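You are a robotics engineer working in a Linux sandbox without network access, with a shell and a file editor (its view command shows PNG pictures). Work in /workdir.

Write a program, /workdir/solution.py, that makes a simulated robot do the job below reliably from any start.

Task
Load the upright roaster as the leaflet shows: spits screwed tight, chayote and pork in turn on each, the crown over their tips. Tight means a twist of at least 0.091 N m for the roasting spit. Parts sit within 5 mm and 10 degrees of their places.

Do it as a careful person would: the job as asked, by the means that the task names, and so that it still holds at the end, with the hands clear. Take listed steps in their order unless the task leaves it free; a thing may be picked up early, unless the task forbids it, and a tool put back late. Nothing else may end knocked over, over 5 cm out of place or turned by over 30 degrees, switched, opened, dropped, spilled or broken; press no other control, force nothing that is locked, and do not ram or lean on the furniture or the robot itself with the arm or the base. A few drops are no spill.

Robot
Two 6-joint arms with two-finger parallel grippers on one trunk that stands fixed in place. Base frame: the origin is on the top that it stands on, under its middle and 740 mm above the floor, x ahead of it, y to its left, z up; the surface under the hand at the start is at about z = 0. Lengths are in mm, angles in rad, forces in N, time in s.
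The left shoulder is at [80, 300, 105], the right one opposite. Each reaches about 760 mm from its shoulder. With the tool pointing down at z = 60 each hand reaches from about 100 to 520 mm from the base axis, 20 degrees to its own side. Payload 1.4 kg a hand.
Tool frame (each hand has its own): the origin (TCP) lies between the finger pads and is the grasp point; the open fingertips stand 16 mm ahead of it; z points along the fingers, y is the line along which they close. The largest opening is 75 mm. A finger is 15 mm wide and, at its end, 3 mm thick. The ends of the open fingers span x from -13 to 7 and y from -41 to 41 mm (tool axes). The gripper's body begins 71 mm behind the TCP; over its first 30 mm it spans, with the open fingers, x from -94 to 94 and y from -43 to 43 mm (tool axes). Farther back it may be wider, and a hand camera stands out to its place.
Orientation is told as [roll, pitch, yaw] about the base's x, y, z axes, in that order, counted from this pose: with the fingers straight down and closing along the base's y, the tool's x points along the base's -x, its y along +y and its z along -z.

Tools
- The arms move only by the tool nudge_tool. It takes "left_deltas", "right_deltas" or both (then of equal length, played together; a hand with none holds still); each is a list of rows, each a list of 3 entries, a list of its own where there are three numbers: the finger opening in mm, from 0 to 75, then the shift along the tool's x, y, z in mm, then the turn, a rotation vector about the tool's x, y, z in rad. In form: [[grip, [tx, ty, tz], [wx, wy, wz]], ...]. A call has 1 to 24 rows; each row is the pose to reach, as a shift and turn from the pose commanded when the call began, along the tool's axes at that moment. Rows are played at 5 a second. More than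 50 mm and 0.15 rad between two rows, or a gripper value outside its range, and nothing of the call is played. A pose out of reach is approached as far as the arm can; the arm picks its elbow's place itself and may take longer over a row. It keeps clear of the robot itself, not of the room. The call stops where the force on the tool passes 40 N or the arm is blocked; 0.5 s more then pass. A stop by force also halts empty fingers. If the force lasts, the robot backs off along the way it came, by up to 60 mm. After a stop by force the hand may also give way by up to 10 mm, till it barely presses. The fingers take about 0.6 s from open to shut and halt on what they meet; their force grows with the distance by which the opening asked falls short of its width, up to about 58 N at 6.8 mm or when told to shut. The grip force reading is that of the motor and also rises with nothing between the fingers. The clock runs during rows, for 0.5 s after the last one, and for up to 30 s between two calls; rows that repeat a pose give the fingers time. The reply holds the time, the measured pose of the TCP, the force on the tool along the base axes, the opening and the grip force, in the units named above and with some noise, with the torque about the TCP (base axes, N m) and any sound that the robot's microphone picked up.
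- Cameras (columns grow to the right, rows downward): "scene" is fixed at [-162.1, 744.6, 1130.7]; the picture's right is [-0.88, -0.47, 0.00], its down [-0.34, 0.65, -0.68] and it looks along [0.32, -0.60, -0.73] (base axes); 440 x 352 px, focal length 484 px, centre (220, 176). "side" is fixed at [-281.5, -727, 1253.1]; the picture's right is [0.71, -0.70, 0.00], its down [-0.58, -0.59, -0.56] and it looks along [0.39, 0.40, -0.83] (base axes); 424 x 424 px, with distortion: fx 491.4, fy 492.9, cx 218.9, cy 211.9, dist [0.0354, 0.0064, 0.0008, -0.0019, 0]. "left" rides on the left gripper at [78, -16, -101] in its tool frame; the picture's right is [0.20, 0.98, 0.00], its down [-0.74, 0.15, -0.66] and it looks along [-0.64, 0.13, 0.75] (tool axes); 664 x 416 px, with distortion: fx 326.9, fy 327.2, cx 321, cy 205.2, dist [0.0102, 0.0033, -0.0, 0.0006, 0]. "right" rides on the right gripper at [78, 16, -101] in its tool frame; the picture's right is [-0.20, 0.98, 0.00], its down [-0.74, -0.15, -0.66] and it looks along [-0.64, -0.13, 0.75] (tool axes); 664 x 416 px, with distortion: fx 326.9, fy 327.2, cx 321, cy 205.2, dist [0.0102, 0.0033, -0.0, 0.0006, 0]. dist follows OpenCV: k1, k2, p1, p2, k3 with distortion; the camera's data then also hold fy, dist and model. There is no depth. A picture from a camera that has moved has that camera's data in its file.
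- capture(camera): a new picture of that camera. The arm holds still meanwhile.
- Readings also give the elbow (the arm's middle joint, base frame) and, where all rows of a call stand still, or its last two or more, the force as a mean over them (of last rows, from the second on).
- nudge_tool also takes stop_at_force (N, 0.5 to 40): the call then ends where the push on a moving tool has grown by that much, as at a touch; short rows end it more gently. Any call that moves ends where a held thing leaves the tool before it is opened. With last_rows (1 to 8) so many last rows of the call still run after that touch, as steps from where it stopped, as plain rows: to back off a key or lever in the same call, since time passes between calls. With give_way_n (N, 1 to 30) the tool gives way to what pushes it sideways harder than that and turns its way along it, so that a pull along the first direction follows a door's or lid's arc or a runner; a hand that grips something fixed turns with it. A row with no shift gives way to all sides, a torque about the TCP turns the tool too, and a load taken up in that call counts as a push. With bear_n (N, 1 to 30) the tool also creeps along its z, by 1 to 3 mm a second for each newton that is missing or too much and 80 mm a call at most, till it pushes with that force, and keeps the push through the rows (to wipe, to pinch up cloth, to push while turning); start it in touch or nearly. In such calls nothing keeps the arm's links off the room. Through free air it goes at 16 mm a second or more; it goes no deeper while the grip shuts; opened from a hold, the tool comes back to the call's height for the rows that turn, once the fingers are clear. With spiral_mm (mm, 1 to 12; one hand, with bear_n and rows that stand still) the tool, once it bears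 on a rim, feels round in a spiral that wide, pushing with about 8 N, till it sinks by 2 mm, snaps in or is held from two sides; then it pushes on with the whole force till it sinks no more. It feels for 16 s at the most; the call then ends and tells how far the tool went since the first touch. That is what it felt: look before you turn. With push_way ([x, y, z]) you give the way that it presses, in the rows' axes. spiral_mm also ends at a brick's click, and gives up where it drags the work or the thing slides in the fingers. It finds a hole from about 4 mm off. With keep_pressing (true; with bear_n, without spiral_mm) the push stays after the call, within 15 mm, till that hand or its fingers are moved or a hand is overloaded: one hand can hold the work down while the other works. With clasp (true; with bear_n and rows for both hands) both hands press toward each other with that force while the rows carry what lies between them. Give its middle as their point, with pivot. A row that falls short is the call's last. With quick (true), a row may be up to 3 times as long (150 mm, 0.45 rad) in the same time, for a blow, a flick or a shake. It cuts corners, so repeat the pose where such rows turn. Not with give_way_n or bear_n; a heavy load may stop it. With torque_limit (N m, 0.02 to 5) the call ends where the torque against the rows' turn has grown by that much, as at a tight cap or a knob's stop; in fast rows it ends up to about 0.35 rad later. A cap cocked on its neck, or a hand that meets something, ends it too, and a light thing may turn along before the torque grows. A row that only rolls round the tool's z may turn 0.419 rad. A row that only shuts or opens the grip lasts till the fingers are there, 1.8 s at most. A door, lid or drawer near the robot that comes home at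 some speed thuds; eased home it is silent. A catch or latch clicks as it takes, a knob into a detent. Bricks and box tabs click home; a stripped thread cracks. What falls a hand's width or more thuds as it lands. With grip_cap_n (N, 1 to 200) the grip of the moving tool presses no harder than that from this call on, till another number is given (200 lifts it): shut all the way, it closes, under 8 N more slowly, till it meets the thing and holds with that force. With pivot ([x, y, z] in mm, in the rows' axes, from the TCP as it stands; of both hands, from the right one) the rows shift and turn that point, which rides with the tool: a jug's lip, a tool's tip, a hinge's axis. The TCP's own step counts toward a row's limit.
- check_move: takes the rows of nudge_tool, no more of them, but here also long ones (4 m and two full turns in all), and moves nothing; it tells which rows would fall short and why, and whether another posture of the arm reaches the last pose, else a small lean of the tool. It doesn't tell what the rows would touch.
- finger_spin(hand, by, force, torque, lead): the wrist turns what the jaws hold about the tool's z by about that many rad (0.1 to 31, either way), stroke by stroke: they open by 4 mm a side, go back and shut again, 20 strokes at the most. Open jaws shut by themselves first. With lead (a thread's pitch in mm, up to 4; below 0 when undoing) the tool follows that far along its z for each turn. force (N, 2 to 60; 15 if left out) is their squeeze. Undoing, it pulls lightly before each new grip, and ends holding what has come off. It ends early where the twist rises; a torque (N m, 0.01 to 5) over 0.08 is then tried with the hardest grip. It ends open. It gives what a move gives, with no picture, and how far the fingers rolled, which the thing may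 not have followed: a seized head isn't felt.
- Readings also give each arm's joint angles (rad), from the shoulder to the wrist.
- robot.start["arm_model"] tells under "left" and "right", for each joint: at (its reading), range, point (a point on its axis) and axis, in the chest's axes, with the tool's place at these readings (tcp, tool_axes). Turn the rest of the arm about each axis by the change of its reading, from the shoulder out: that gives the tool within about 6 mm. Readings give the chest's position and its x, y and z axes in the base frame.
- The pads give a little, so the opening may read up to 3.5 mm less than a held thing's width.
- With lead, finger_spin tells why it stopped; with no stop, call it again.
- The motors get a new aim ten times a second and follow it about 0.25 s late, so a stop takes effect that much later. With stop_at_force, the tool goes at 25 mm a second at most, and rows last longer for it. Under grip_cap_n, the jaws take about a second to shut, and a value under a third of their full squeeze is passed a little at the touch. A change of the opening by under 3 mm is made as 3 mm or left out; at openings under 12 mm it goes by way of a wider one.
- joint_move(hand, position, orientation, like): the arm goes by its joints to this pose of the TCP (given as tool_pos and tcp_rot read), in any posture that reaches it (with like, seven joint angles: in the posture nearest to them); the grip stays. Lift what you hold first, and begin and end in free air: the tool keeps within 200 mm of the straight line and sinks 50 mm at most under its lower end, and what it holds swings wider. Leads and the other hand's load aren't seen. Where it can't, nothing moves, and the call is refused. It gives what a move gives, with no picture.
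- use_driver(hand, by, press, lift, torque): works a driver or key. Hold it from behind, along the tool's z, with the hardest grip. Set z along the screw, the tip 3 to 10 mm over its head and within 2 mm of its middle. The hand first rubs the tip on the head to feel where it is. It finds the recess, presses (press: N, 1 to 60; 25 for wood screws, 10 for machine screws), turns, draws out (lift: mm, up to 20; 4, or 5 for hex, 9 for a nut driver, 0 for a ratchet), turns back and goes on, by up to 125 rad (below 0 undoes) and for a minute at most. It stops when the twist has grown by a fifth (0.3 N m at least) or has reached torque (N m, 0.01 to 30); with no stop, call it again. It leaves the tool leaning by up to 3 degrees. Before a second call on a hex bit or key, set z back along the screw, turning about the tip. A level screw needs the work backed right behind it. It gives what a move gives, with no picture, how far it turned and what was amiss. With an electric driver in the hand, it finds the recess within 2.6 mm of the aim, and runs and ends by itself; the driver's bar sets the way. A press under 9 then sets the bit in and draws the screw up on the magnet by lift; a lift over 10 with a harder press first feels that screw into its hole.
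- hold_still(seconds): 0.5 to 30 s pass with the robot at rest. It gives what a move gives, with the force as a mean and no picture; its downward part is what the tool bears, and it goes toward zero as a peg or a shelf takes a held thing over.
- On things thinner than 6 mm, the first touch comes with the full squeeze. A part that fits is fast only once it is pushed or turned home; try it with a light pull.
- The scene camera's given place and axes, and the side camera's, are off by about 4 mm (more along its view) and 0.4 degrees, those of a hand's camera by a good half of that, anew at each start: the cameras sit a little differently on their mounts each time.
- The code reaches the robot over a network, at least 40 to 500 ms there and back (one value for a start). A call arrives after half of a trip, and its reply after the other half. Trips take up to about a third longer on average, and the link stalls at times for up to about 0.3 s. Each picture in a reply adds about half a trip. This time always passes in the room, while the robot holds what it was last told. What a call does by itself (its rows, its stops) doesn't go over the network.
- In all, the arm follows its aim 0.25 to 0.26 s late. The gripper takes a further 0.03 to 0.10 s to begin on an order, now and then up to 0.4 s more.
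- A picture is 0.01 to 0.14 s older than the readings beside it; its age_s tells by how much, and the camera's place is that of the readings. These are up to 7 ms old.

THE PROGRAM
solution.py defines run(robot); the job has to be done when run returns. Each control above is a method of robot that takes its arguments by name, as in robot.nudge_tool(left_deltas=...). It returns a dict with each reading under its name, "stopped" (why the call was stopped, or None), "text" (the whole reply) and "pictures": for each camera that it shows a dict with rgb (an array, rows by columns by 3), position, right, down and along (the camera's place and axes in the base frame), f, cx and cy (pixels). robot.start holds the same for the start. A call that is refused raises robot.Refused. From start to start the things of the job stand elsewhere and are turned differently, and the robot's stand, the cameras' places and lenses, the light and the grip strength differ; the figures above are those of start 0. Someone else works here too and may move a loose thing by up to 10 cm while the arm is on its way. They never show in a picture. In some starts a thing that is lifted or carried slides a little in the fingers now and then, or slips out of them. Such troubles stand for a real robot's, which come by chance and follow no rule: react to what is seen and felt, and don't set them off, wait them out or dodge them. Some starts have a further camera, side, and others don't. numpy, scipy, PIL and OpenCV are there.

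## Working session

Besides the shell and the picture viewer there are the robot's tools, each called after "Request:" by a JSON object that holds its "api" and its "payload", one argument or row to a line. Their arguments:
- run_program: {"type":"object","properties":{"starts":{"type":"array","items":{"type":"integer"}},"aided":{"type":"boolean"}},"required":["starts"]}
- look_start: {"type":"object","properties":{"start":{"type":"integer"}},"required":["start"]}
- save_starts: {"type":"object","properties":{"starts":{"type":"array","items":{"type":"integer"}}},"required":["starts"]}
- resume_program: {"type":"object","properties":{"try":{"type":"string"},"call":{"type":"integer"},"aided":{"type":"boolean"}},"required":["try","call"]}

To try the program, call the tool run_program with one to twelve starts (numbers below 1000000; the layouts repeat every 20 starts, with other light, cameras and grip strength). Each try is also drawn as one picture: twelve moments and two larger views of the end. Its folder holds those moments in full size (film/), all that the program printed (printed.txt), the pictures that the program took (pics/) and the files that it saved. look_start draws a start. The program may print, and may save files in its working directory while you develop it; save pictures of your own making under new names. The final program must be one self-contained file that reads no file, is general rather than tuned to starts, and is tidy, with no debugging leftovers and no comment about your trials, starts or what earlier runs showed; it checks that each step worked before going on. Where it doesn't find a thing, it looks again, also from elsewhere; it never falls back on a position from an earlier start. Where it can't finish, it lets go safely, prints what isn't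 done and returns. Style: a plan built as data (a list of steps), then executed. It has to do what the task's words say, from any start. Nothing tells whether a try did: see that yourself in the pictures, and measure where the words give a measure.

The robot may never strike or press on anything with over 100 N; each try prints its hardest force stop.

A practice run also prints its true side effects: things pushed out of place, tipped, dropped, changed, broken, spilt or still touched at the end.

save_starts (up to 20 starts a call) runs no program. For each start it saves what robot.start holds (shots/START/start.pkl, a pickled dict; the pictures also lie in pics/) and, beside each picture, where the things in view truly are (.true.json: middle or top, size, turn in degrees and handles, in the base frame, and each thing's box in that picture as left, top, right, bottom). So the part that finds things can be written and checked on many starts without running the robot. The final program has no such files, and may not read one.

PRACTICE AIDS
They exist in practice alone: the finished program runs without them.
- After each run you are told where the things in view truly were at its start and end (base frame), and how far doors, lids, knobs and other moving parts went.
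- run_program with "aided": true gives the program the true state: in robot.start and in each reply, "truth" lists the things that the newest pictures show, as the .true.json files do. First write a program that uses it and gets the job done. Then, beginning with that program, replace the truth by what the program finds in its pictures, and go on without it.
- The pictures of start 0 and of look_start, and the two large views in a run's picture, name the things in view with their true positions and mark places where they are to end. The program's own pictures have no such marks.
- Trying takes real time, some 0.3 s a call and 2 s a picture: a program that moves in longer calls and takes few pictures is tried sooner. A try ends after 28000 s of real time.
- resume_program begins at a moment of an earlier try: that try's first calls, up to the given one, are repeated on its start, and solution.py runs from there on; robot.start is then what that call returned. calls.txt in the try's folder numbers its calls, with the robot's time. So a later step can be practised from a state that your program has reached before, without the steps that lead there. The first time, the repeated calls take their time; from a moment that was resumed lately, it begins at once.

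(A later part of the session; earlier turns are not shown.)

```bash
cd /workdir && sed -n 520,640p src/g_job.py && cat src/c_arm.py
```

```text
            return arm.trace(part.pos - turns @ held.pos, turns, **options)

        while True:
            stopped = sweep(now, max(low, now - max(degrees, 20)), pace, **options)
            degrees -= now - low
            arm.grip(part.OPENING - 4)
            if stopped or degrees <= 0:
                break
            now = min(high, low + degrees + 10)
            sweep(low, now, STROKE_PACE)
            if abs(arm.grip(0) - part.WIDTH) > 3.5:
                raise Trouble(f"the {part.name} is no longer between the fingers")
        self.withdraw(arm)
        return stopped

    def screw_tight(self, k):
        """Run a spit down its thread by the rod, which then slips in the fingers, and tighten it by the nut."""
        roaster = self.room.roaster
        if not roaster.stacks[k]:
            self.set_spit(k)
        try:
            for degrees in (1300, 720):
                self.wind(Spit(roaster.at(roaster.STUDS[k]) + Z, roaster.axes), degrees, STROKE_PACE)
                if self.wind(Nut(roaster.at(roaster.STUDS[k]), roaster.axes), 80, 1.2, torque_limit=TWIST):
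                    return
        except Missing:
            self.write_off(k)
            raise
        raise Trouble("the spit doesn't get tight")

    def slip_on(self, kind, k):
        """Thread a round on a spit, or the crown on all three."""
        arm = self.fetch(kind, k)
        goal, turn = self.room.roaster.place(kind, k), self.best_turn(arm, k)
        hover, _ = self.heights(goal)
        for nudge in (0, 0, 2.5, -2.5):
            self.line_up(arm, k, turn, hover)
            p, axes = self.over_place(arm, k, turn, hover - 24)
            p = p + nudge * unit(axes[:, 0] * [1, 1, 0])
            arm.settle(p + 20 * Z, axes, arm.held.pos)
            before = arm.held.pos
            if arm.lower(p, axes, 20.0, 0.0, 5.0) is None:
                self.sight_held(arm, self.look(arm))
                if norm(arm.held.pos - before) < 4:
                    break
            arm.lift(24)
        else:
            raise Trouble(f"the {kind.name} doesn't go over the tip")
        goal, rises = self.room.roaster.place(kind, k), np.arange(hover - 24, 1.5, -1.0)
        p, axes = self.over_place(arm, k, turn)
        clear = self.room.gaps(arm, arm.posture(p + np.outer(rises, Z), axes, arm.q), kind.WIDTH + 12, NOTHING, (), None)[:, 0] > 4
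        arm.line(p + rises[max(np.cumprod(clear).sum() - 1, 0)] * Z, axes, step=5.0, stop_at_force=6)
        self.mount(arm, k)
        if not self.rests_in_place(arm, goal):
            self.write_off(k)
            raise Trouble(f"the {kind.name} isn't in its place")

    def clear_hands(self):
        for arm in self.arms:
            self.park(arm)

    def recover(self):
        """After a failed step: put down what is held, and look afresh at where the hand was at work."""
        arm, site, self.site = self.worker, self.site, None
        if site is None:
            return
        arm.shunned.append(arm.q)
        if arm.loaded:
            self.unload(arm)
        else:
            site = site if arm.held is None else arm.pose()[0]
            arm.held = None
            arm.grip(min(max(arm.gap + 10, arm.opening), OPEN))
            arm.lift(40)
        self.site = None
        if apart(site, self.room.roaster.pos) < FOOT_R:
            self.follow_roaster()
        self.look_round(at_height(site, 0))

    def move_on(self):
        """Forget the troubles of a step that is done."""
        self.site = None
        for arm in self.arms:
            arm.shunned.clear()


PLAN = [
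    ("find the roaster and its parts", Job.take_bearings, ()),
    *[step for k in range(3) for step in ((f"set spit {k + 1} on its stud", Job.set_spit, (k,)),
                                          (f"screw spit {k + 1} tight", Job.screw_tight, (k,)))],
    *[(f"put a {kind.name} on spit {k + 1} (layer {layer + 1})", Job.slip_on, (kind, k))
      for layer, kind in enumerate((Chayote, Pork, Chayote, Pork)) for k in range(3)],
    ("put the crown over the tips", Job.slip_on, (Crown, MIDDLE)),
    ("take the hands clear", Job.clear_hands, ()),
]
TRIES = 8


def carry_out(job, title, step, arguments):
    """Do one step of the plan, with fresh tries after a trouble. Tells whether it worked."""
    for _ in range(TRIES):
        try:
            step(job, *arguments)
            job.move_on()
            return True
        except Trouble as trouble:
            print(f"{title}: {trouble}")
        with contextlib.suppress(Trouble):
            job.recover()
    return False


def run(robot):
    job = Job(robot)
    for i, step in enumerate(PLAN):
        if not carry_out(job, *step):
            with contextlib.suppress(Trouble):
                job.clear_hands()
            print("Not done:", "; ".join(title for title, _, _ in PLAN[i:]))
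            return
    print("The roaster is loaded.")
# ---------------------------------------------------------------- the arms
def slab(*edges):
    """Corners of a convex piece of the hand, from edges (x, z, least y, greatest y) in tool axes."""
    return np.array([[x, y, z] for x, z, *ys in edges for y in ys], float)


FINGER = (slab((7, 16, 0, 3), (-6, 16, 0, 3), (8, -16, 0, 7), (-43, -16, 0, 7)),
          slab((8, -16, 0, 7), (-43, -16, 0, 7), (9, -54, 0, 26), (9, -68, 0, 26), (-96, -44, 0, 26), (-96, -68, 0, 26)))
SLIDE = slab((8, -60, -48, 48), (-96, -60, -48, 48), (0, -130, -34, 34), (-96, -130, -34, 34))
CAMERA = slab((76, -100, -23, 23), (92, -85, -23, 23), (107, -102, -23, 23), (90, -120, -23, 23))
BRACKET = slab((-15, -104, -14, 14), (-15, -118, -14, 14), (80, -100, -16, 16), (80, -112, -16, 16))
WRIST = slab((-8, -130, -36, 36), (-80, -130, -36, 36), (-8, -270, -36, 36), (-80, -270, -36, 36))
LEAST_REACH = 150.0
HAND_BALLS = np.array([[-10, 0, -20], [-45, -25, -65], [-45, 25, -65], [-44, 0, -110], [20, 0, -110], [80, 0, -105]])


def fingers(gap):
    return [(part + gap / 2 * Y) * [1, side, 1] for side in (-1, 1) for part in FINGER]


@lru_cache(maxsize=None)
def hand_shape(gap, side):
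    """The hand's convex pieces as (lowest corner, highest corner, faces), and points on their edges."""
    parts = fingers(gap) + [SLIDE, WRIST] + [part @ rot(side * 11.6 * DEG * Z) for part in (CAMERA, BRACKET)]
    hulls = [(part.min(0), part.max(0), np.unique(ConvexHull(part).equations.round(4), axis=0)) for part in parts]
    blades = [part[2:4] + t * (part[6:8] - part[2:4]) for part in parts[0:4:2] for t in (0.25, 0.5, 0.75)]
    return hulls, np.concatenate(parts + blades)


class Chain:
    """An arm's kinematics; all methods take whole batches of postures."""

    def __init__(self, model, chest, chest_axes):
        self.at, self.range = np.array(model["at"])[JOINTS], np.array(model["range"])[JOINTS]
        self.points = np.array(model["point"])[JOINTS] @ chest_axes + chest
        self.axes = unit(np.array(model["axis"])[JOINTS] @ chest_axes)
        self.tcp = np.array(model["tcp"]) @ chest_axes + chest
        self.tool = orthonormal((np.array(model["tool_axes"]) @ chest_axes).T)
        self.base = self.points[0]

    def bent(self, offsets, tilt, shift, about):
        """This chain with its joints' zeros off and its base tilted, so placed that at one posture its TCP is off by a shift."""
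        chain, turn = copy.copy(self), rot([*tilt, 0])
        chain.at, chain.axes, chain.tool = self.at - offsets, self.axes @ turn.T, turn @ self.tool
        move = self.pose(about)[0] + shift - turn @ self.pose(about + offsets)[0]
        chain.points, chain.tcp = self.points @ turn.T + move, turn @ self.tcp + move
        return chain

    def links(self, q):
        """TCP, tool axes, and each joint's axis and point."""
        q = np.asarray(q, float)
        turns = rot(self.axes * (q - self.at)[..., None])
        m, t = np.broadcast_to(np.eye(3), q.shape[:-1] + (3, 3)), np.zeros(q.shape[:-1] + (3,))
        axes, points = [], []
        for i in range(6):
            axes.append(m @ self.axes[i])
            points.append(m @ self.points[i] + t)
            m = m @ turns[..., i, :, :]
            t = points[-1] - m @ self.points[i]
        return m @ self.tcp + t, m @ self.tool, np.stack(axes, -2), np.stack(points, -2)

    def pose(self, q):
        return self.links(q)[:2]

    def guess(self, p, axes):
        wrist = p + axes @ (self.tool.T @ (self.points[5] - self.tcp))
        swing = bearing(wrist - self.base)
        q = np.tile([0.0, 0.3, 1.5, 1.0, np.pi / 2, 0.0], swing.shape + (1,))
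        q[..., 0] = self.at[0] + np.sign(self.axes[0, 2]) * (swing - bearing(self.points[5] - self.base))
        closing = np.einsum("...ij,...i->...j", rot(swing[..., None] * Z), axes[..., 1])
        q[..., 5] = np.sign(self.axes[5, 2]) * wrap(bearing(closing) - np.pi / 2)
        return q

    def solve(self, p, axes, q=None):
        """Postures for tool poses, and the slack of each (below 0: out of reach)."""
        shape = np.broadcast_shapes(np.shape(p)[:-1], np.shape(axes)[:-2])
        p, axes = np.broadcast_to(p, shape + (3,)).reshape(-1, 3), np.broadcast_to(axes, shape + (3, 3)).reshape(-1, 3, 3)
        q = self.guess(p, axes) if q is None else np.array(np.broadcast_to(q, shape + (6,))).reshape(-1, 6)
        busy = np.arange(len(q))
        for _ in range(20):
            tcp, now, a, o = self.links(q[busy])
            error = np.concatenate([p[busy] - tcp, 200 * rotvec(axes[busy] @ np.swapaxes(now, 1, 2))], 1)
            jt = np.concatenate([np.cross(a, tcp[:, None] - o), 200 * a], 2)
            step = np.linalg.solve(jt @ np.swapaxes(jt, 1, 2) + 20 * np.eye(6), jt @ error[..., None])[..., 0]
            q[busy] += step / np.maximum(1, np.abs(step).max(1, keepdims=True) / 0.5)
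            busy = busy[norm(error) > 0.1]
            if not len(busy):
                break
        slack = self.slack(q)
        slack[busy] = -1.0
        return q.reshape(shape + (6,)), slack.reshape(shape)

    def slack(self, q):
        """About how many radians postures stay from the joints' ends, from full stretch and from the first axis."""
        _, _, a, o = self.links(q)
        ends = np.minimum(q - self.range[:, 0], self.range[:, 1] - q) - [0, 0, 0.2, 0, 0, 0]
        stretch = norm(np.diff(self.points[1:4], axis=0)).sum() - norm(o[:, 3] - o[:, 1]) - 7
        reach = np.sum(np.cross(a[:, 1], Z) * (o[:, 4] - self.base), 1) - LEAST_REACH
        return np.minimum(ends.min(1), np.minimum(stretch, reach) / 400)


class Arm:
    """One arm. Postures are joint readings; the chain turns them into true poses, the nominal chain into read ones."""

    LAG = np.array([0.05, 0.16, 0.13, 0.46, 0.48, 0.48]) * DEG

    def __init__(self, link, name):
        self.link, self.name = link, name
        self.side = 1 if name == "left" else -1
        start = link.reading
        self.chain = self.nominal = Chain(start["arm_model"][name], np.array(start["chest position"]), np.array(start["chest axes"]))
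        self.lens = View(start["pictures"][name])
        self.seat = self.nominal_seat = self.chain.tool.T @ (self.lens.pos - self.chain.tcp), self.chain.tool.T @ self.lens.axes
        self.gain, self.aim, self.sag = None, self.q, np.zeros(6)
        self.opening, self.held, self.shunned = OPEN, None, []
        self.post = balls(at_height(self.chain.base, 0) + np.outer([20, 55, 100], Z), [46.0, 52.0, 48.0])
        self.parked = self.chain.solve(at_height(self.chain.base + [130, self.side * 190, 0], 150), tool_axes(self.side * 55 * DEG, 15 * DEG))[0]

    def read(self, key):
        return np.array(self.link.reading[f"{self.name}_{key}"], float)

    @property
    def q(self):
        roll, pitch, yaw = self.read("tcp_rot")
        axes = rot(yaw * Z) @ rot(pitch * Y) @ rot(roll * X) @ DOWN
        return self.nominal.solve(self.read("tool_pos"), axes, self.read("joint angles")[JOINTS])[0]

    @property
    def gap(self):
        return float(self.read("finger_gap"))

    @property
    def load(self):
        """Balls round what the hand holds, in tool axes."""
        return NOTHING if self.held is None else self.held.balls()

    @property
    def loaded(self):
        """Whether the fingers still feel what they took."""
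        return self.held is not None and abs(self.gap - self.held.WIDTH) < 5 and self.read("finger_force") > 1

    def pose(self):
        return self.chain.pose(self.q)

    def posture(self, p, axes, near):
        q, slack = self.chain.solve(p, axes, near)
        if np.min(slack) < -0.013:
            raise Trouble(f"the {self.name} hand doesn't reach there")
        return q

    def reluctance(self, q):
        """A cost for postures like those in which something has just gone wrong."""
        return sum(8 * np.exp(-(norm(q - bad) / 0.3) ** 2) for bad in self.shunned)

    def body(self, q=None, hand=True):
        """Balls round the arm's links."""
        p, axes, _, joints = self.chain.links(self.q if q is None else q)
        t = np.linspace(0, 1, 7)[:, None]
        links = [joints[..., i, None, :] * (1 - t) + joints[..., i + 1, None, :] * t for i in (1, 2)]
        if hand:
            links += [joints[..., 4:, :], p[..., None, :] + HAND_BALLS @ np.swapaxes(axes, -1, -2)]
        centres = np.concatenate(links, -2)
        return np.concatenate([centres, np.full(centres.shape[:-1] + (1,), 46.0)], -1)

    def camera(self, p, axes):
        """The hand camera's place and axes for a tool pose."""
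        return p + axes @ self.seat[0], axes @ self.seat[1]

    def place(self, view):
        """Put a picture of this hand where the calibration says that it was taken."""
        view.tool = self.chain.pose(view.q)
        view.pos, view.axes = self.camera(*view.tool)

    def look(self):
        view = View(self.link.picture(self.name), self.gain)
        axes = view.axes @ self.nominal_seat[1].T
        view.q = self.nominal.solve(view.pos - axes @ self.nominal_seat[0], axes, self.q)[0]
        view.gap = self.gap
        view.free = self.finger_mask(view.gap)
        self.place(view)
        return view

    def finger_mask(self, gap):
        """1 where the camera sees past its own gripper."""
        free = np.ones(self.lens.raw.shape[:2], np.uint8)
        for part in fingers(gap) + [SLIDE]:
            cv2.fillConvexPoly(free, cv2.convexHull(np.int32(np.round(self.lens.pixel((part - self.seat[0]) @ self.seat[1])))), 0)
        return cv2.erode(free, np.ones((7, 7), np.uint8))

    def rows(self, postures):
        """Postures as shifts and turns from the command; the turns run on past a half turn."""
        (p0, axes0), (p, axes) = self.nominal.pose(self.aim), self.nominal.pose(postures)
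        turns = rotvec(axes0.T @ axes)
        for before, turn in zip(turns, turns[1:]):
            turn -= 2 * np.pi * unit(turn) * (norm(turn - before) > np.pi)
        return [[float(self.opening), a.tolist(), b.tolist()] for a, b in zip((p - p0) @ axes0, turns)]

    def check(self, postures):
        return self.link.call("check_move", **{self.name + "_deltas": self.rows(postures)})["text"]

    def admits(self, q):
        """Whether the robot's guard against meeting itself admits a posture."""
        return "no clear posture" not in self.check(q[None])

    def passes(self, path):
        """Whether that guard lets the arm go along a path."""
        return "robot's body" not in self.check(path[np.linspace(0, len(path) - 1, 25).astype(int)[1:]])

    def send(self, rows, **options):
        """Play rows. Tells whether a stop that was asked for ended them early."""
        reply = self.link.call("nudge_tool", **{self.name + "_deltas": rows}, **options)
        why = str(reply["stopped"] or "")
        if "left the tool" in why:
            self.aim = self.q
            raise Slipped(f"the {self.name} hand lost its hold")
        if why or "out of reach" in reply["text"]:
            self.rest()
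            if "asked" not in why and "spiral_mm" not in options:
                raise Trouble(f"the {self.name} hand was stopped: {why or 'out of reach'}")
        return bool(why)

    def play(self, postures, **options):
        """Send postures as rows. A light hold may be taken for lost while the fingers still feel it; then the rows go on."""
        lo, hi = self.chain.range.T
        postures, alarms = np.clip(postures, lo + 0.003, hi - 0.003), 0
        while len(postures):
            part = postures[:24]
            try:
                if self.send(self.rows(part), **options):
                    return True
                self.aim, postures = part[-1], postures[24:]
            except Slipped:
                alarms += 1
                if alarms > 6 or not self.loaded:
                    raise
                postures = postures[np.argmin(norm(part - self.aim)):]
        if self.held is not None and not self.loaded:
            raise Slipped(f"the {self.held.name} is no longer in the {self.name} hand")
        return False

    def follow(self, postures, step=35.0, **options):
        """Play postures, filled in so that no row is too long."""
        rows = [self.aim]
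        for q in postures:
            (p0, p1), (a0, a1) = self.chain.pose(np.array([rows[-1], q]))
            n = max(norm(p1 - p0) / step, norm(rotvec(a0.T @ a1)) / 0.12, np.abs(q - rows[-1]).max() / 0.12, 1)
            while True:
                line = np.linspace(rows[-1], q, int(np.ceil(n)) + 1)
                p, axes = self.chain.pose(line)
                if norm(np.diff(p, axis=0)).max() < 48 and norm(rotvec(np.swapaxes(axes[:-1], 1, 2) @ axes[1:])).max() < 0.145:
                    break
                n += 1
            rows.extend(line[1:])
        return self.play(rows[1:], **options)

    def trace(self, p, axes, rest=1, **options):
        """Lead the tool through close poses, each joint's aim ahead by what its friction holds back."""
        path = [self.q]
        for i in range(0, len(p), 10):
            path.extend(self.posture(p[i:i + 10], axes[i:i + 10], path[-1]))
        path = path[1:] + self.sag + self.LAG * np.tanh(np.diff(path, axis=0) / (0.03 * DEG))
        return self.follow(list(path) + [path[-1]] * rest, step=45.0, **options)

    def line(self, p, axes=None, step=8.0, **options):
        p0, axes0 = self.pose()
        turn = np.zeros(3) if axes is None else rotvec(axes0.T @ axes)
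        n = int(np.ceil(max(norm(p - p0) / step, norm(turn) / 0.08, 1)))
        t = np.arange(1, n + 1)[:, None] / n
        return self.trace(p0 + t * (p - p0), axes0 @ rot(t * turn), **options)

    def settle(self, p, axes, point=np.zeros(3), within=1.0):
        """In free air, creep onto a pose till a point of the tool is close to where it should be; its height matters less."""
        for creep in range(6):
            now, now_axes = self.pose()
            error = now + now_axes @ point - p - axes @ point
            if norm(error * [1, 1, 0.25]) < within + 0.1 * creep:
                break
            if creep:
                self.sag = np.clip(self.sag + 0.4 * (self.posture(p, axes, self.q) - self.q), -DEG, DEG)
            self.line(p + np.clip(error[2], -1.5, 1.5) * (creep > 0) * Z, axes, step=4.0)
        return error

    def lower(self, p, axes, early=6.0, beyond=6.0, force=8.0):
        """Go down to a pose and a little beyond it, feeling for a touch. Tells how far above the pose it came; None without one.

        The joints' friction stops the hand too, but only a touch stops it twice at one height.
        """
        heights = [np.inf]
        while len(heights) < 10:
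            far = self.pose()[0][2] > p[2] + early + 2 and len(heights) == 1
            if not (far and self.line(p + early * Z, axes, step=5.0, rest=0, stop_at_force=force + 3)
                    or self.line(p - beyond * Z, axes, step=1.2, stop_at_force=force)):
                return None
            heights.append(self.pose()[0][2] - p[2])
            if heights[-2] - heights[-1] < 1.0:
                break
        return heights[-1]

    def feel_in(self, width):
        """Bear down on a rim and feel round for the hole."""
        self.send([[float(self.opening), [0, 0, 0], [0, 0, 0]]] * 3, bear_n=8, spiral_mm=width,
                  push_way=(-self.pose()[1][2]).tolist())
        self.sag = np.zeros(6)
        self.rest()

    def lift(self, rise):
        """Go straight up, as far as the arm can."""
        p, axes = self.pose()
        rises = np.linspace(0, rise, 12)
        slack = self.chain.solve(p + np.outer(rises, Z), axes, self.q)[1]
        self.line(p + rises[np.cumprod(slack > min(slack[0], 0.005) - 0.002).sum() - 1] * Z)

    def rest(self):
        """Make the pose that the hand has reached its command."""
        aim = self.q
        self.link.call("joint_move", hand=self.name, position=self.read("tool_pos").tolist(),
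                       orientation=self.read("tcp_rot").tolist(), like=self.read("joint angles").tolist())
        self.aim = aim

    def work_fingers(self, openings, newtons=200):
        self.opening = openings[-1]
        self.send([[float(opening), [0, 0, 0], [0, 0, 0]] for opening in openings], grip_cap_n=newtons)

    def grip(self, opening, newtons=200):
        """Open or shut the fingers where they stand; gives the gap."""
        self.work_fingers([opening] * (2 if opening > self.gap else 6), newtons)
        return self.gap


class Link:
    """The robot, with its newest readings."""

    def __init__(self, robot):
        self.robot, self.reading = robot, dict(robot.start)

    def call(self, control, **arguments):
        try:
            reply = getattr(self.robot, control)(**arguments)
        except self.robot.Refused as refusal:
            raise Trouble(f"{control} was refused: {refusal}") from None
        self.reading.update({k: v for k, v in reply.items() if k != "pictures"})
        return reply

    def picture(self, camera):
        return self.call("capture", camera=camera)["pictures"][camera]
```

```bash
cd /workdir && cat src/e_room.py src/a_base.py && cat harness.py stub.py build.py
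```

```text
# ---------------------------------------------------------------- keeping clear
TRAVEL_Z, GUARD = 24.0, 8.0


class Room:
    """What the hands must keep clear of: balls round the things and the robot, the ground and the leaflet."""

    def __init__(self, arms):
        self.arms, self.roaster, self.ground, self.things = arms, None, None, []
        self.mast = balls(np.outer(np.arange(0, 500, 40), Z), 55.0)
        self.posts = np.concatenate([self.mast] + [arm.post for arm in arms])

    def other(self, arm):
        return self.arms[arm is self.arms[0]]

    def clutter(self, but=()):
        """Balls round all that is on the table."""
        found = [thing.balls() for thing in [self.roaster, *self.things] if thing is not None and thing not in but]
        found += [arm.post for arm in self.arms if arm not in but] + ([self.ground.pegs] if self.ground else [])
        return np.concatenate(found + [self.mast])

    def off_leaflet(self, points):
        """How far points are from the leaflet; till that is measured, from a wall behind the roaster."""
        if self.roaster is None:
            return np.full(points.shape[:-1], np.inf)
        leaflet = self.ground.leaflet if self.ground else Leaflet(self.roaster.pos + (FOOT_R + 25) * X)
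        x, y, z = np.moveaxis((points - leaflet.pos) @ leaflet.axes, -1, 0)
        ahead = z * np.sin(Leaflet.LEAN - DEG) - x * np.cos(Leaflet.LEAN - DEG)
        return np.maximum(ahead, np.abs(y) - Leaflet.HALF - 4) if self.ground else ahead

    def gaps(self, arm, q, gap, load, but, floor):
        """For each posture, the least distance of the hand and its load from the room, and from their own arm.

        With no floor given, the hand is at work: the other arm is parked, the ground's true shape counts,
        and the fingertips and the load may touch it.
        """
        p, axes, joint_axes, joints = arm.chain.links(np.atleast_2d(q))
        hulls, points = hand_shape(round(gap), arm.side)
        corners = p[:, None] + points @ np.swapaxes(axes, 1, 2)
        ground = self.ground.height(corners, 2.0) - 8 * np.clip(points[:, 2] / TIP_Z, 0, 1) if floor is None else floor
        motor = joints[:, 4, None] + 55 * joint_axes[:, 4, None] * [[-1], [1]]
        held = p[:, None] + load[:, :3] @ np.swapaxes(axes, 1, 2)
        above = np.inf if floor is None else held[..., 2] - floor
        least = np.full((len(p), 2), 50.0)
        least[:, 0] = np.hstack([least, corners[..., 2] - ground, self.off_leaflet(corners), self.off_leaflet(motor) - 45,
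                                 np.minimum(above, self.off_leaflet(held)) - load[:, 3]]).min(1)
        other = self.other(arm)
        fixed = np.concatenate([self.clutter([arm, *but]), other.body(other.parked if floor is None else other.q), arm.post])
        upper = joints[:, 1, None] + (joints[:, 2] - joints[:, 1])[:, None] * np.linspace(0.15, 1, 8)[:, None]
        local = (np.concatenate([np.broadcast_to(fixed[:, :3], (len(p), len(fixed), 3)), upper], 1) - p[:, None]) @ axes
        radii = np.concatenate([fixed[:, 3], np.full(8, 38.0)])
        own = np.intp(np.arange(len(radii)) >= len(fixed) - len(arm.post))
        for low, high, faces in hulls:
            box = norm(np.maximum(0, np.maximum(low - local, local - high)))
            i, k = np.nonzero(box - radii < least[:, own].clip(0.1))
            inside = (local[i, k] @ faces[:, :3].T + faces[:, 3]).max(1)
            np.minimum.at(least, (i, own[k]), np.where(inside > 0, np.maximum(inside, box[i, k]), inside) - radii[k])
        if len(load):
            i, k = np.nonzero(norm(local - load[:, :3].mean(0)) - radii < 130)
            np.minimum.at(least, (i, own[k]), between(balls(local[i, k], radii[k])[:, None], load))
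        return least

    def clearance(self, arm, q, floor=BOARD_Z):
        """For each posture, how far the hand as it is now stays from everything."""
        return (self.gaps(arm, q, max(arm.gap, arm.opening), arm.load, (), floor) - [0, GUARD]).min(1)

    def costs(self, arm, p, axes, lifts, gap, but=()):
        """How awkward it is to work at each pose and at some heights above it; infinite where it can't be done."""
        cost, way = np.full(p.shape[:-1], np.inf), np.stack([p + lift * Z for lift in lifts])
        q, slack = arm.chain.solve(way, axes)
        slack = slack.min(0)
        good = slack > 0.02
        if good.any():
            parts = np.array_split(q[:, good].reshape(-1, 6), 1 + good.sum() // 100)
            clear, own = np.concatenate([self.gaps(arm, part, gap, NOTHING, but, None) for part in parts]).reshape(len(lifts), -1, 2).min(0).T
            cramp = 0.08 / slack[good] + 8 / np.clip(clear, 1, 15) + (np.maximum(30 - own, 0) / 8) ** 2
            cost[good] = np.where((clear > 2.5) & (own > -5), cramp + arm.reluctance(q[-1, good]), np.inf)
        return cost

    def raised(self, arm, q, rise):
        """A posture above another, the tool swung outward as far as the wrist needs."""
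        p, axes = arm.chain.pose(q)
        out = heading(bearing(p - arm.chain.base))
        swings = rot(np.outer(np.arange(0, 50, 6) * DEG, np.cross(out, Z)))
        postures, slack = arm.chain.solve(p + rise * Z, swings @ axes, q)
        return postures[np.argmax(slack > 0.01)] if rise > 0 and slack.max() > 0.01 else q

    def detours(self, arm, start, goal):
        """Ways from one posture to another: straight, then ever higher, then by random postures on the way."""
        yield []
        heights = arm.chain.pose(np.array([start, goal]))[0][:, 2]
        chance = np.random.default_rng(0)
        for level in (50, 80, 110, 150, 190, 240):
            ends = [self.raised(arm, q, max(level - z, 0)) for q, z in zip((start, goal), heights)]
            yield ends
        for level in (0, 80, 130, 190) * 40:
            ends = [self.raised(arm, q, max(level - z, 0)) for q, z in zip((start, goal), heights)]
            middles = (ends[0] + ends[1]) / 2 + chance.normal(0, 0.35, (30, 6))
            middles = middles[arm.chain.slack(middles) > 0.03]
            if len(middles):
                yield [ends[0], middles[np.argmax(self.clearance(arm, middles))], ends[1]]

    def route(self, arm, goal, margin=16.0):
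        """Postures that lead to a goal, as low as is safe."""
        start = arm.q
        ends = self.clearance(arm, [start, goal], floor=TRAVEL_Z) - 1.5
        best, most = None, -0.5 * margin
        for between in self.detours(arm, start, goal) if arm.admits(goal) else ():
            way = [start, *between, goal]
            path = np.concatenate([np.linspace(a, b, 2 + int(np.abs(b - a).max() / 0.025)) for a, b in zip(way, way[1:])])
            p = arm.chain.pose(path)[0]
            gone = np.cumsum(norm(np.diff(p, axis=0, prepend=p[:1])))
            wanted = np.minimum(margin, np.minimum(ends[0] + 0.1 * gone, ends[1] + 0.1 * (gone[-1] - gone)))
            spare = np.min(self.clearance(arm, path, floor=TRAVEL_Z) - wanted)
            if spare > most and arm.passes(path):
                best, most = [*between, goal], spare
            if most >= 0:
                break
        if best is None:
            arm.shunned.append(goal)
            raise NoWay(f"no clear way for the {arm.name} hand")
        return best

    def travel(self, arm, goal):
        """Go to a posture. Where the robot's command has strayed from ours on the way, bring the two together."""
        arm.sag = np.zeros(6)
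        arm.follow(self.route(arm, goal) + [goal] * 2)
        if norm(arm.pose()[0] - arm.chain.pose(goal)[0]) > 6:
            arm.rest()
            arm.follow([goal] * 2)

    def go(self, arm, p, axes):
        q, slack = arm.chain.solve(p, axes)
        if slack < 0:
            raise NoWay(f"the {arm.name} hand doesn't reach there")
        self.travel(arm, q)


"""Load the upright roaster: three spits, four layers of rounds, the crown."""
import contextlib
import copy
import itertools
import operator
from functools import cached_property, lru_cache

import cv2
import numpy as np
from scipy import ndimage
from scipy.spatial import ConvexHull

# ---------------------------------------------------------------- the parts (mm)
FOOT_R, RIM_Z, FLOOR_Z = 98.0, 22.0, 8.0
STUD_CIRCLE, STUD_R, STUD_H = 52.0, 3.0, 12.0
NUT_R, NUT_H, ROD_R, SPIT_L = 14.0, 22.0, 3.0, 112.0
ROUND_R, ROUND_H, HOLE_R = 20.0, 17.0, 5.0
CROWN_H, KNOB_R, KNOB_Z = 6.5, 12.0, 30.0
BOARD_Z, TABLE_HALF = 10.0, 555.0
MIDDLE = 3  # the crown's place, after those on the studs 0, 1 and 2
TWIST = 0.2  # N m, well over the 0.091 that counts as tight

# ---------------------------------------------------------------- the robot
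HANDS = ("left", "right")
JOINTS = [0, 1, 3, 4, 5, 6]
TIP_Z, OPEN, PINCH_OPENING = 16.0, 75.0, 20.0
DOWN = np.diag([-1.0, 1.0, -1.0])
X, Y, Z = np.eye(3)
PAD, PINCH, NOTHING = 10.0 * Z, 11.0 * Z, np.zeros((0, 4))
DEG = np.pi / 180
STROKE_PACE = 6.7  # degrees a row


class Trouble(Exception):
    """A step did not work this time."""


class NoWay(Trouble):
    """No clear way leads to a posture."""


class Missing(Trouble):
    """A thing is not where it was."""


class Slipped(Trouble):
    """The fingers have lost their hold."""


# ---------------------------------------------------------------- geometry
def norm(v):
    return np.linalg.norm(v, axis=-1)


def unit(v):
    v = np.asarray(v, float)
    return v / np.maximum(norm(v), 1e-12)[..., None]


def skew(v):
    m = np.zeros(v.shape + (3,))
    m[..., 2, 1], m[..., 0, 2], m[..., 1, 0] = v[..., 0], v[..., 1], v[..., 2]
    return m - np.swapaxes(m, -1, -2)


def rot(v):
    """Rotation matrices of rotation vectors."""
    v = np.asarray(v, float)
    a = norm(v)[..., None, None]
    k = skew(unit(v))
    return np.eye(3) + np.sin(a) * k + (1 - np.cos(a)) * (k @ k)


def rotvec(m):
    """Rotation vectors of rotation matrices."""
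    v = np.stack([m[..., 2, 1] - m[..., 1, 2], m[..., 0, 2] - m[..., 2, 0], m[..., 1, 0] - m[..., 0, 1]], -1)
    return unit(v) * np.arctan2(norm(v), np.trace(m, axis1=-2, axis2=-1) - 1)[..., None]


def turn_onto(a, b):
    """The least rotation that takes direction a to direction b."""
    c = np.cross(unit(a), unit(b))
    return rot(unit(c) * np.arctan2(norm(c), np.dot(unit(a), unit(b))))


def orthonormal(m):
    u, _, vt = np.linalg.svd(m)
    return u @ vt


def wrap(a, period=2 * np.pi):
    return (a + period / 2) % period - period / 2


def heading(a):
    a = np.asarray(a, float)
    return np.stack([np.cos(a), np.sin(a), 0 * a], -1)


def bearing(v):
    return np.arctan2(v[..., 1], v[..., 0])


def at_height(p, z):
    return np.array([p[0], p[1], z], float)


def apart(a, b):
    """Distance seen from above."""
    return norm(np.asarray(a)[..., :2] - np.asarray(b)[..., :2])


def circle(centre, radius, axis=Z, n=48):
    return centre + radius * heading(np.arange(n) * 2 * np.pi / n) @ turn_onto(Z, axis).T


def tool_axes(yaw, pitch=0.0, lean=0.0):
    """Fingers down, heading along yaw, swung forward by pitch and to the left by lean."""
    yaw, pitch, lean = (np.asarray(a, float)[..., None] for a in np.broadcast_arrays(yaw, pitch, lean))
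    return rot(yaw * Z) @ rot(-pitch * Y) @ rot(lean * X) @ DOWN


"""dev harness: logging, checkpoints, fit pictures"""
import sys,pickle,time,traceback,os,glob,functools,json,warnings
warnings.filterwarnings('ignore',category=DeprecationWarning)
import lib
from lib import *
from ds import drawn,crop
np.set_printoptions(precision=1,suppress=True,linewidth=200)
S=dict(n=0,t=0.0,depth=0,truth=[],k=0,log=None)
def log(*a): print('%6.1f'%S['t'],' '*S['depth']+' '.join(str(x) for x in a),file=S['log'],flush=True)
def cfg():
    try: return json.load(open('/workdir/cfg.json'))
    except Exception: return {}
class Proxy:
    def __init__(s,r): s.r=r; s.start=r.start; s.Refused=r.Refused
    def __getattr__(s,n):
        def f(**k):
            try: o=getattr(s.r,n)(**k)
            except s.Refused as e: log('#REFUSED',n,e); raise
            S['n']+=1; S['t']=o.get('time',S['t'])
            if o.get('truth'): S['truth']=o['truth']
            if n=='check_move' and 'every row' not in o['text']:
                S['cm']=S.get('cm',0)+1
                if S['cm']<4 or S['cm']%100==0: log('#%d check'%S['n'],S['cm'],len(list(k.values())[0]),o['text'][:260])
            elif n!='check_move': S['cm']=0
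            h=k.get('hand') or ('left' if 'left_deltas' in k else 'right' if 'right_deltas' in k else None)
            if h and h+'_tool_pos' in o:
                rows=k.get(h+'_deltas'); opt={a:b for a,b in k.items() if 'deltas' not in a and a not in('position','orientation','like','hand')}
                extra={a:b for a,b in o.items() if not any(w in a for w in ('mean force','allow a turn','stopped','text','pictures','truth','time','_tool_pos','tcp_rot','wrist_force','ft_torque','finger_','joint angles','elbow','chest'))}
                log('#%d'%S['n'],n[:5],h[0],len(rows) if rows else '',opt or '','p',np.array(o[h+'_tool_pos']),'F',np.array(o[h+'_wrist_force']),'Tz %.2f'%o[h+'_ft_torque'][2],'gap',o[h+'_finger_gap'],o[h+'_finger_force'],(o['stopped'] or '')[:150],extra or '')
            return o
        return f
def tname(t): return getattr(t,'name',type(t).__name__)
def desc(t):
    if isinstance(t,Thing): return '%s@%s tilt%.0f yaw%.0f'%(tname(t)[:5],t.pos,t.tilt/DEG,bearing(t.axes[:,0 if t.tilt<.8 else 2])/DEG)
    if isinstance(t,Arm): return t.name
    if isinstance(t,type): return t.__name__
    if isinstance(t,(list,tuple)): return '['+','.join(desc(x) for x in t[:3])+']'
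    if isinstance(t,dict): return '{'+','.join(desc(x) for x in t)+'}'
    if isinstance(t,np.ndarray): return str(t) if t.size<=3 else 'arr'
    if isinstance(t,View): return 'view%d'%getattr(t,'n',0)
    if isinstance(t,float): return '%.2f'%t
    return str(t)[:40]
def traced(cls,name):
    f=getattr(cls,name)
    @functools.wraps(f)
    def g(self,*a,**k):
        log('>',name,*[desc(x) for x in a]); S['depth']+=1; c=time.process_time()
        try: r=f(self,*a,**k)
        except Trouble as e: S['depth']-=1; log('<',name,'TROUBLE',e); raise
        S['depth']-=1; c=time.process_time()-c
        if r is not None or c>3: log('<',name,desc(r),'cpu%.1f'%c)
        return r
    setattr(cls,name,g)
def near_truth(t):
    key=tname(t).split()[0].replace('roaster','foot'); c=t.at(56*Z) if isinstance(t,Spit) else t.at(15*Z) if isinstance(t,Crown) else t.at(11*Z) if isinstance(t,Roaster) else t.pos
    L=[x for x in S['truth'] if key in x['name']]
    if not L: return ''
    x=min(L,key=lambda x:norm(np.array(x['centre'])-c)); d=c-x['centre']
    return 'vs truth %s tilt%d yaw%d'%(d,x['tilt'],x['yaw']) if norm(d)<60 else ''
def slim(v):
    d={k:x for k,x in vars(v).items() if k in('pos','axes','focal','centre','dist','gain','tool','q','gap','n')}
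    d['free']=cv2.imencode('.png',v.free)[1]; d['png']=cv2.imencode('.png',v.raw)[1]; return d
def fat(d):
    v=View.__new__(View); vars(v).update(d); v.free=cv2.imdecode(d['free'],0); v.raw=cv2.imdecode(d['png'],1); return v
def install():
    for cls in (Scout,Handler,Job):
        for name,f in list(vars(cls).items()):
            if callable(f) and not name.startswith('_') and name not in cfg().get('quiet',[])+['by_distance','look','use','park','pick_costs','fit_costs','heights','over_place','look_over','pinch_offers','beds','spots','hold_offers','admitted','look_from','hold_costs','move_on'][:] : traced(cls,name)
    for name in ('lower','settle'): traced(Arm,name)
    play0=Arm.play
    def play2(self,postures,**k):
        q0=self.q; r=play0(self,postures,**k)
        e=self.nominal.pose(self.q)[0]-self.nominal.pose(self.aim)[0]
        if norm(e)>5: log('  OFF',self.name,e,'dq',(self.q-self.aim)/DEG,'q',self.q/DEG,'slack %.2f'%self.chain.slack(self.aim[None])[0])
        if cfg().get('lag'):
            with np.printoptions(precision=2): log('  lag',(self.q-postures[-1])/DEG,'moved',(self.q-q0)/DEG,'sag',self.sag/DEG)
        return r
    Arm.play=play2
    look=Arm.look
    def look2(self):
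        v=look(self); v.n=S['n']; return v
    Arm.look=look2
    fit0=lib.fit
    def fit2(thing,views,ways,*a,**k):
        r=fit0(thing,views,ways,*a,**k)
        if len(views)==1 and sys._getframe(1).f_code.co_name!='refit':
            S['k']+=1; v=views[0]; os.makedirs('fits',exist_ok=True); nm='fits/%03d_%03d_%s'%(v.n,S['k'],tname(thing)[:5])
            log('fit',nm,desc(r),'moved',r.pos-thing.pos,'turn',rotvec(r.axes@thing.axes.T)/DEG,'share %.2f'%r.share,near_truth(r))
            pickle.dump((thing,slim(v),ways,a,k,r,S['truth']),open(nm+'.pkl','wb'))
        return r
    lib.fit=fit2
    cal0=lib.calibrate
    def cal2(arm,sightings,foot,first):
        r=cal0(arm,sightings,foot,first); log('calibrated',arm.name,len(sightings),'misfit %.2f'%r[1],desc(r[0]),near_truth(r[0]),'offsets',(arm.nominal.at-arm.chain.at)/DEG); return r
    lib.calibrate=cal2
    st0=lib.take_stock
    def st2(views,*a):
        r=st0(views,*a)
        for t in r: log('stock',desc(t),'share %.2f'%t.share,near_truth(t))
        if cfg().get('stock'): pickle.dump(([slim(v) for v in views],a,r,S['truth']),open('stock_%04d.pkl'%S['n'],'wb'))
        return r
    lib.take_stock=st2
def checkpoint(job,i):
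    rb,job.link.robot=job.link.robot,None
    for a in job.arms: a.lens.shed()
    pickle.dump((i,job,S['truth']),open('ck_%04d.pkl'%S['n'],'wb')); job.link.robot=rb
def run(robot):
    S['log']=open('log.txt','a'); install(); rb=Proxy(robot); C=cfg()
    try:
        if robot.start['time']<0.01: job,first=Job(rb),0; S['truth']=robot.start.get('truth',[])
        else:
            d,n=C['resume']; first,job,S['truth']=pickle.load(open(f'/workdir/runs/{d}/ck_{n:04d}.pkl','rb')); S['n']=n
            job.link.robot=rb; job.link.reading.update({k:v for k,v in robot.start.items() if k!='pictures'})
        if C.get('tries'): lib.TRIES=C['tries']
        if C.get('script'):
            import importlib; return importlib.import_module(C['script']).main(job,log,S)
        for i,(title,step,args) in list(enumerate(PLAN))[first:C.get('last',99)+1]:
            log('=== step',i,title,'call',S['n']); checkpoint(job,i)
            if not carry_out(job,title,getattr(Job,step.__name__),args):
                print('FAILED at',i,title); break
        else: checkpoint(job,i+1)
        import resource; print('end t=%.0f cpu=%.0f mem=%d'%(S['t'],time.process_time(),resource.getrusage(0).ru_maxrss/1000))
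    except Exception:
        traceback.print_exc(file=S['log']); S['log'].flush(); print(traceback.format_exc()[-600:])
import sys
sys.path.insert(0,'/workdir')
from harness import run
import glob,sys
src=''.join(open(f).read() for f in sorted(glob.glob('/workdir/src/*.py'))).rstrip()+'\n'
open('/workdir/lib.py','w').write(src)
if 'final' in sys.argv: open('/workdir/solution.py','w').write(src)
```

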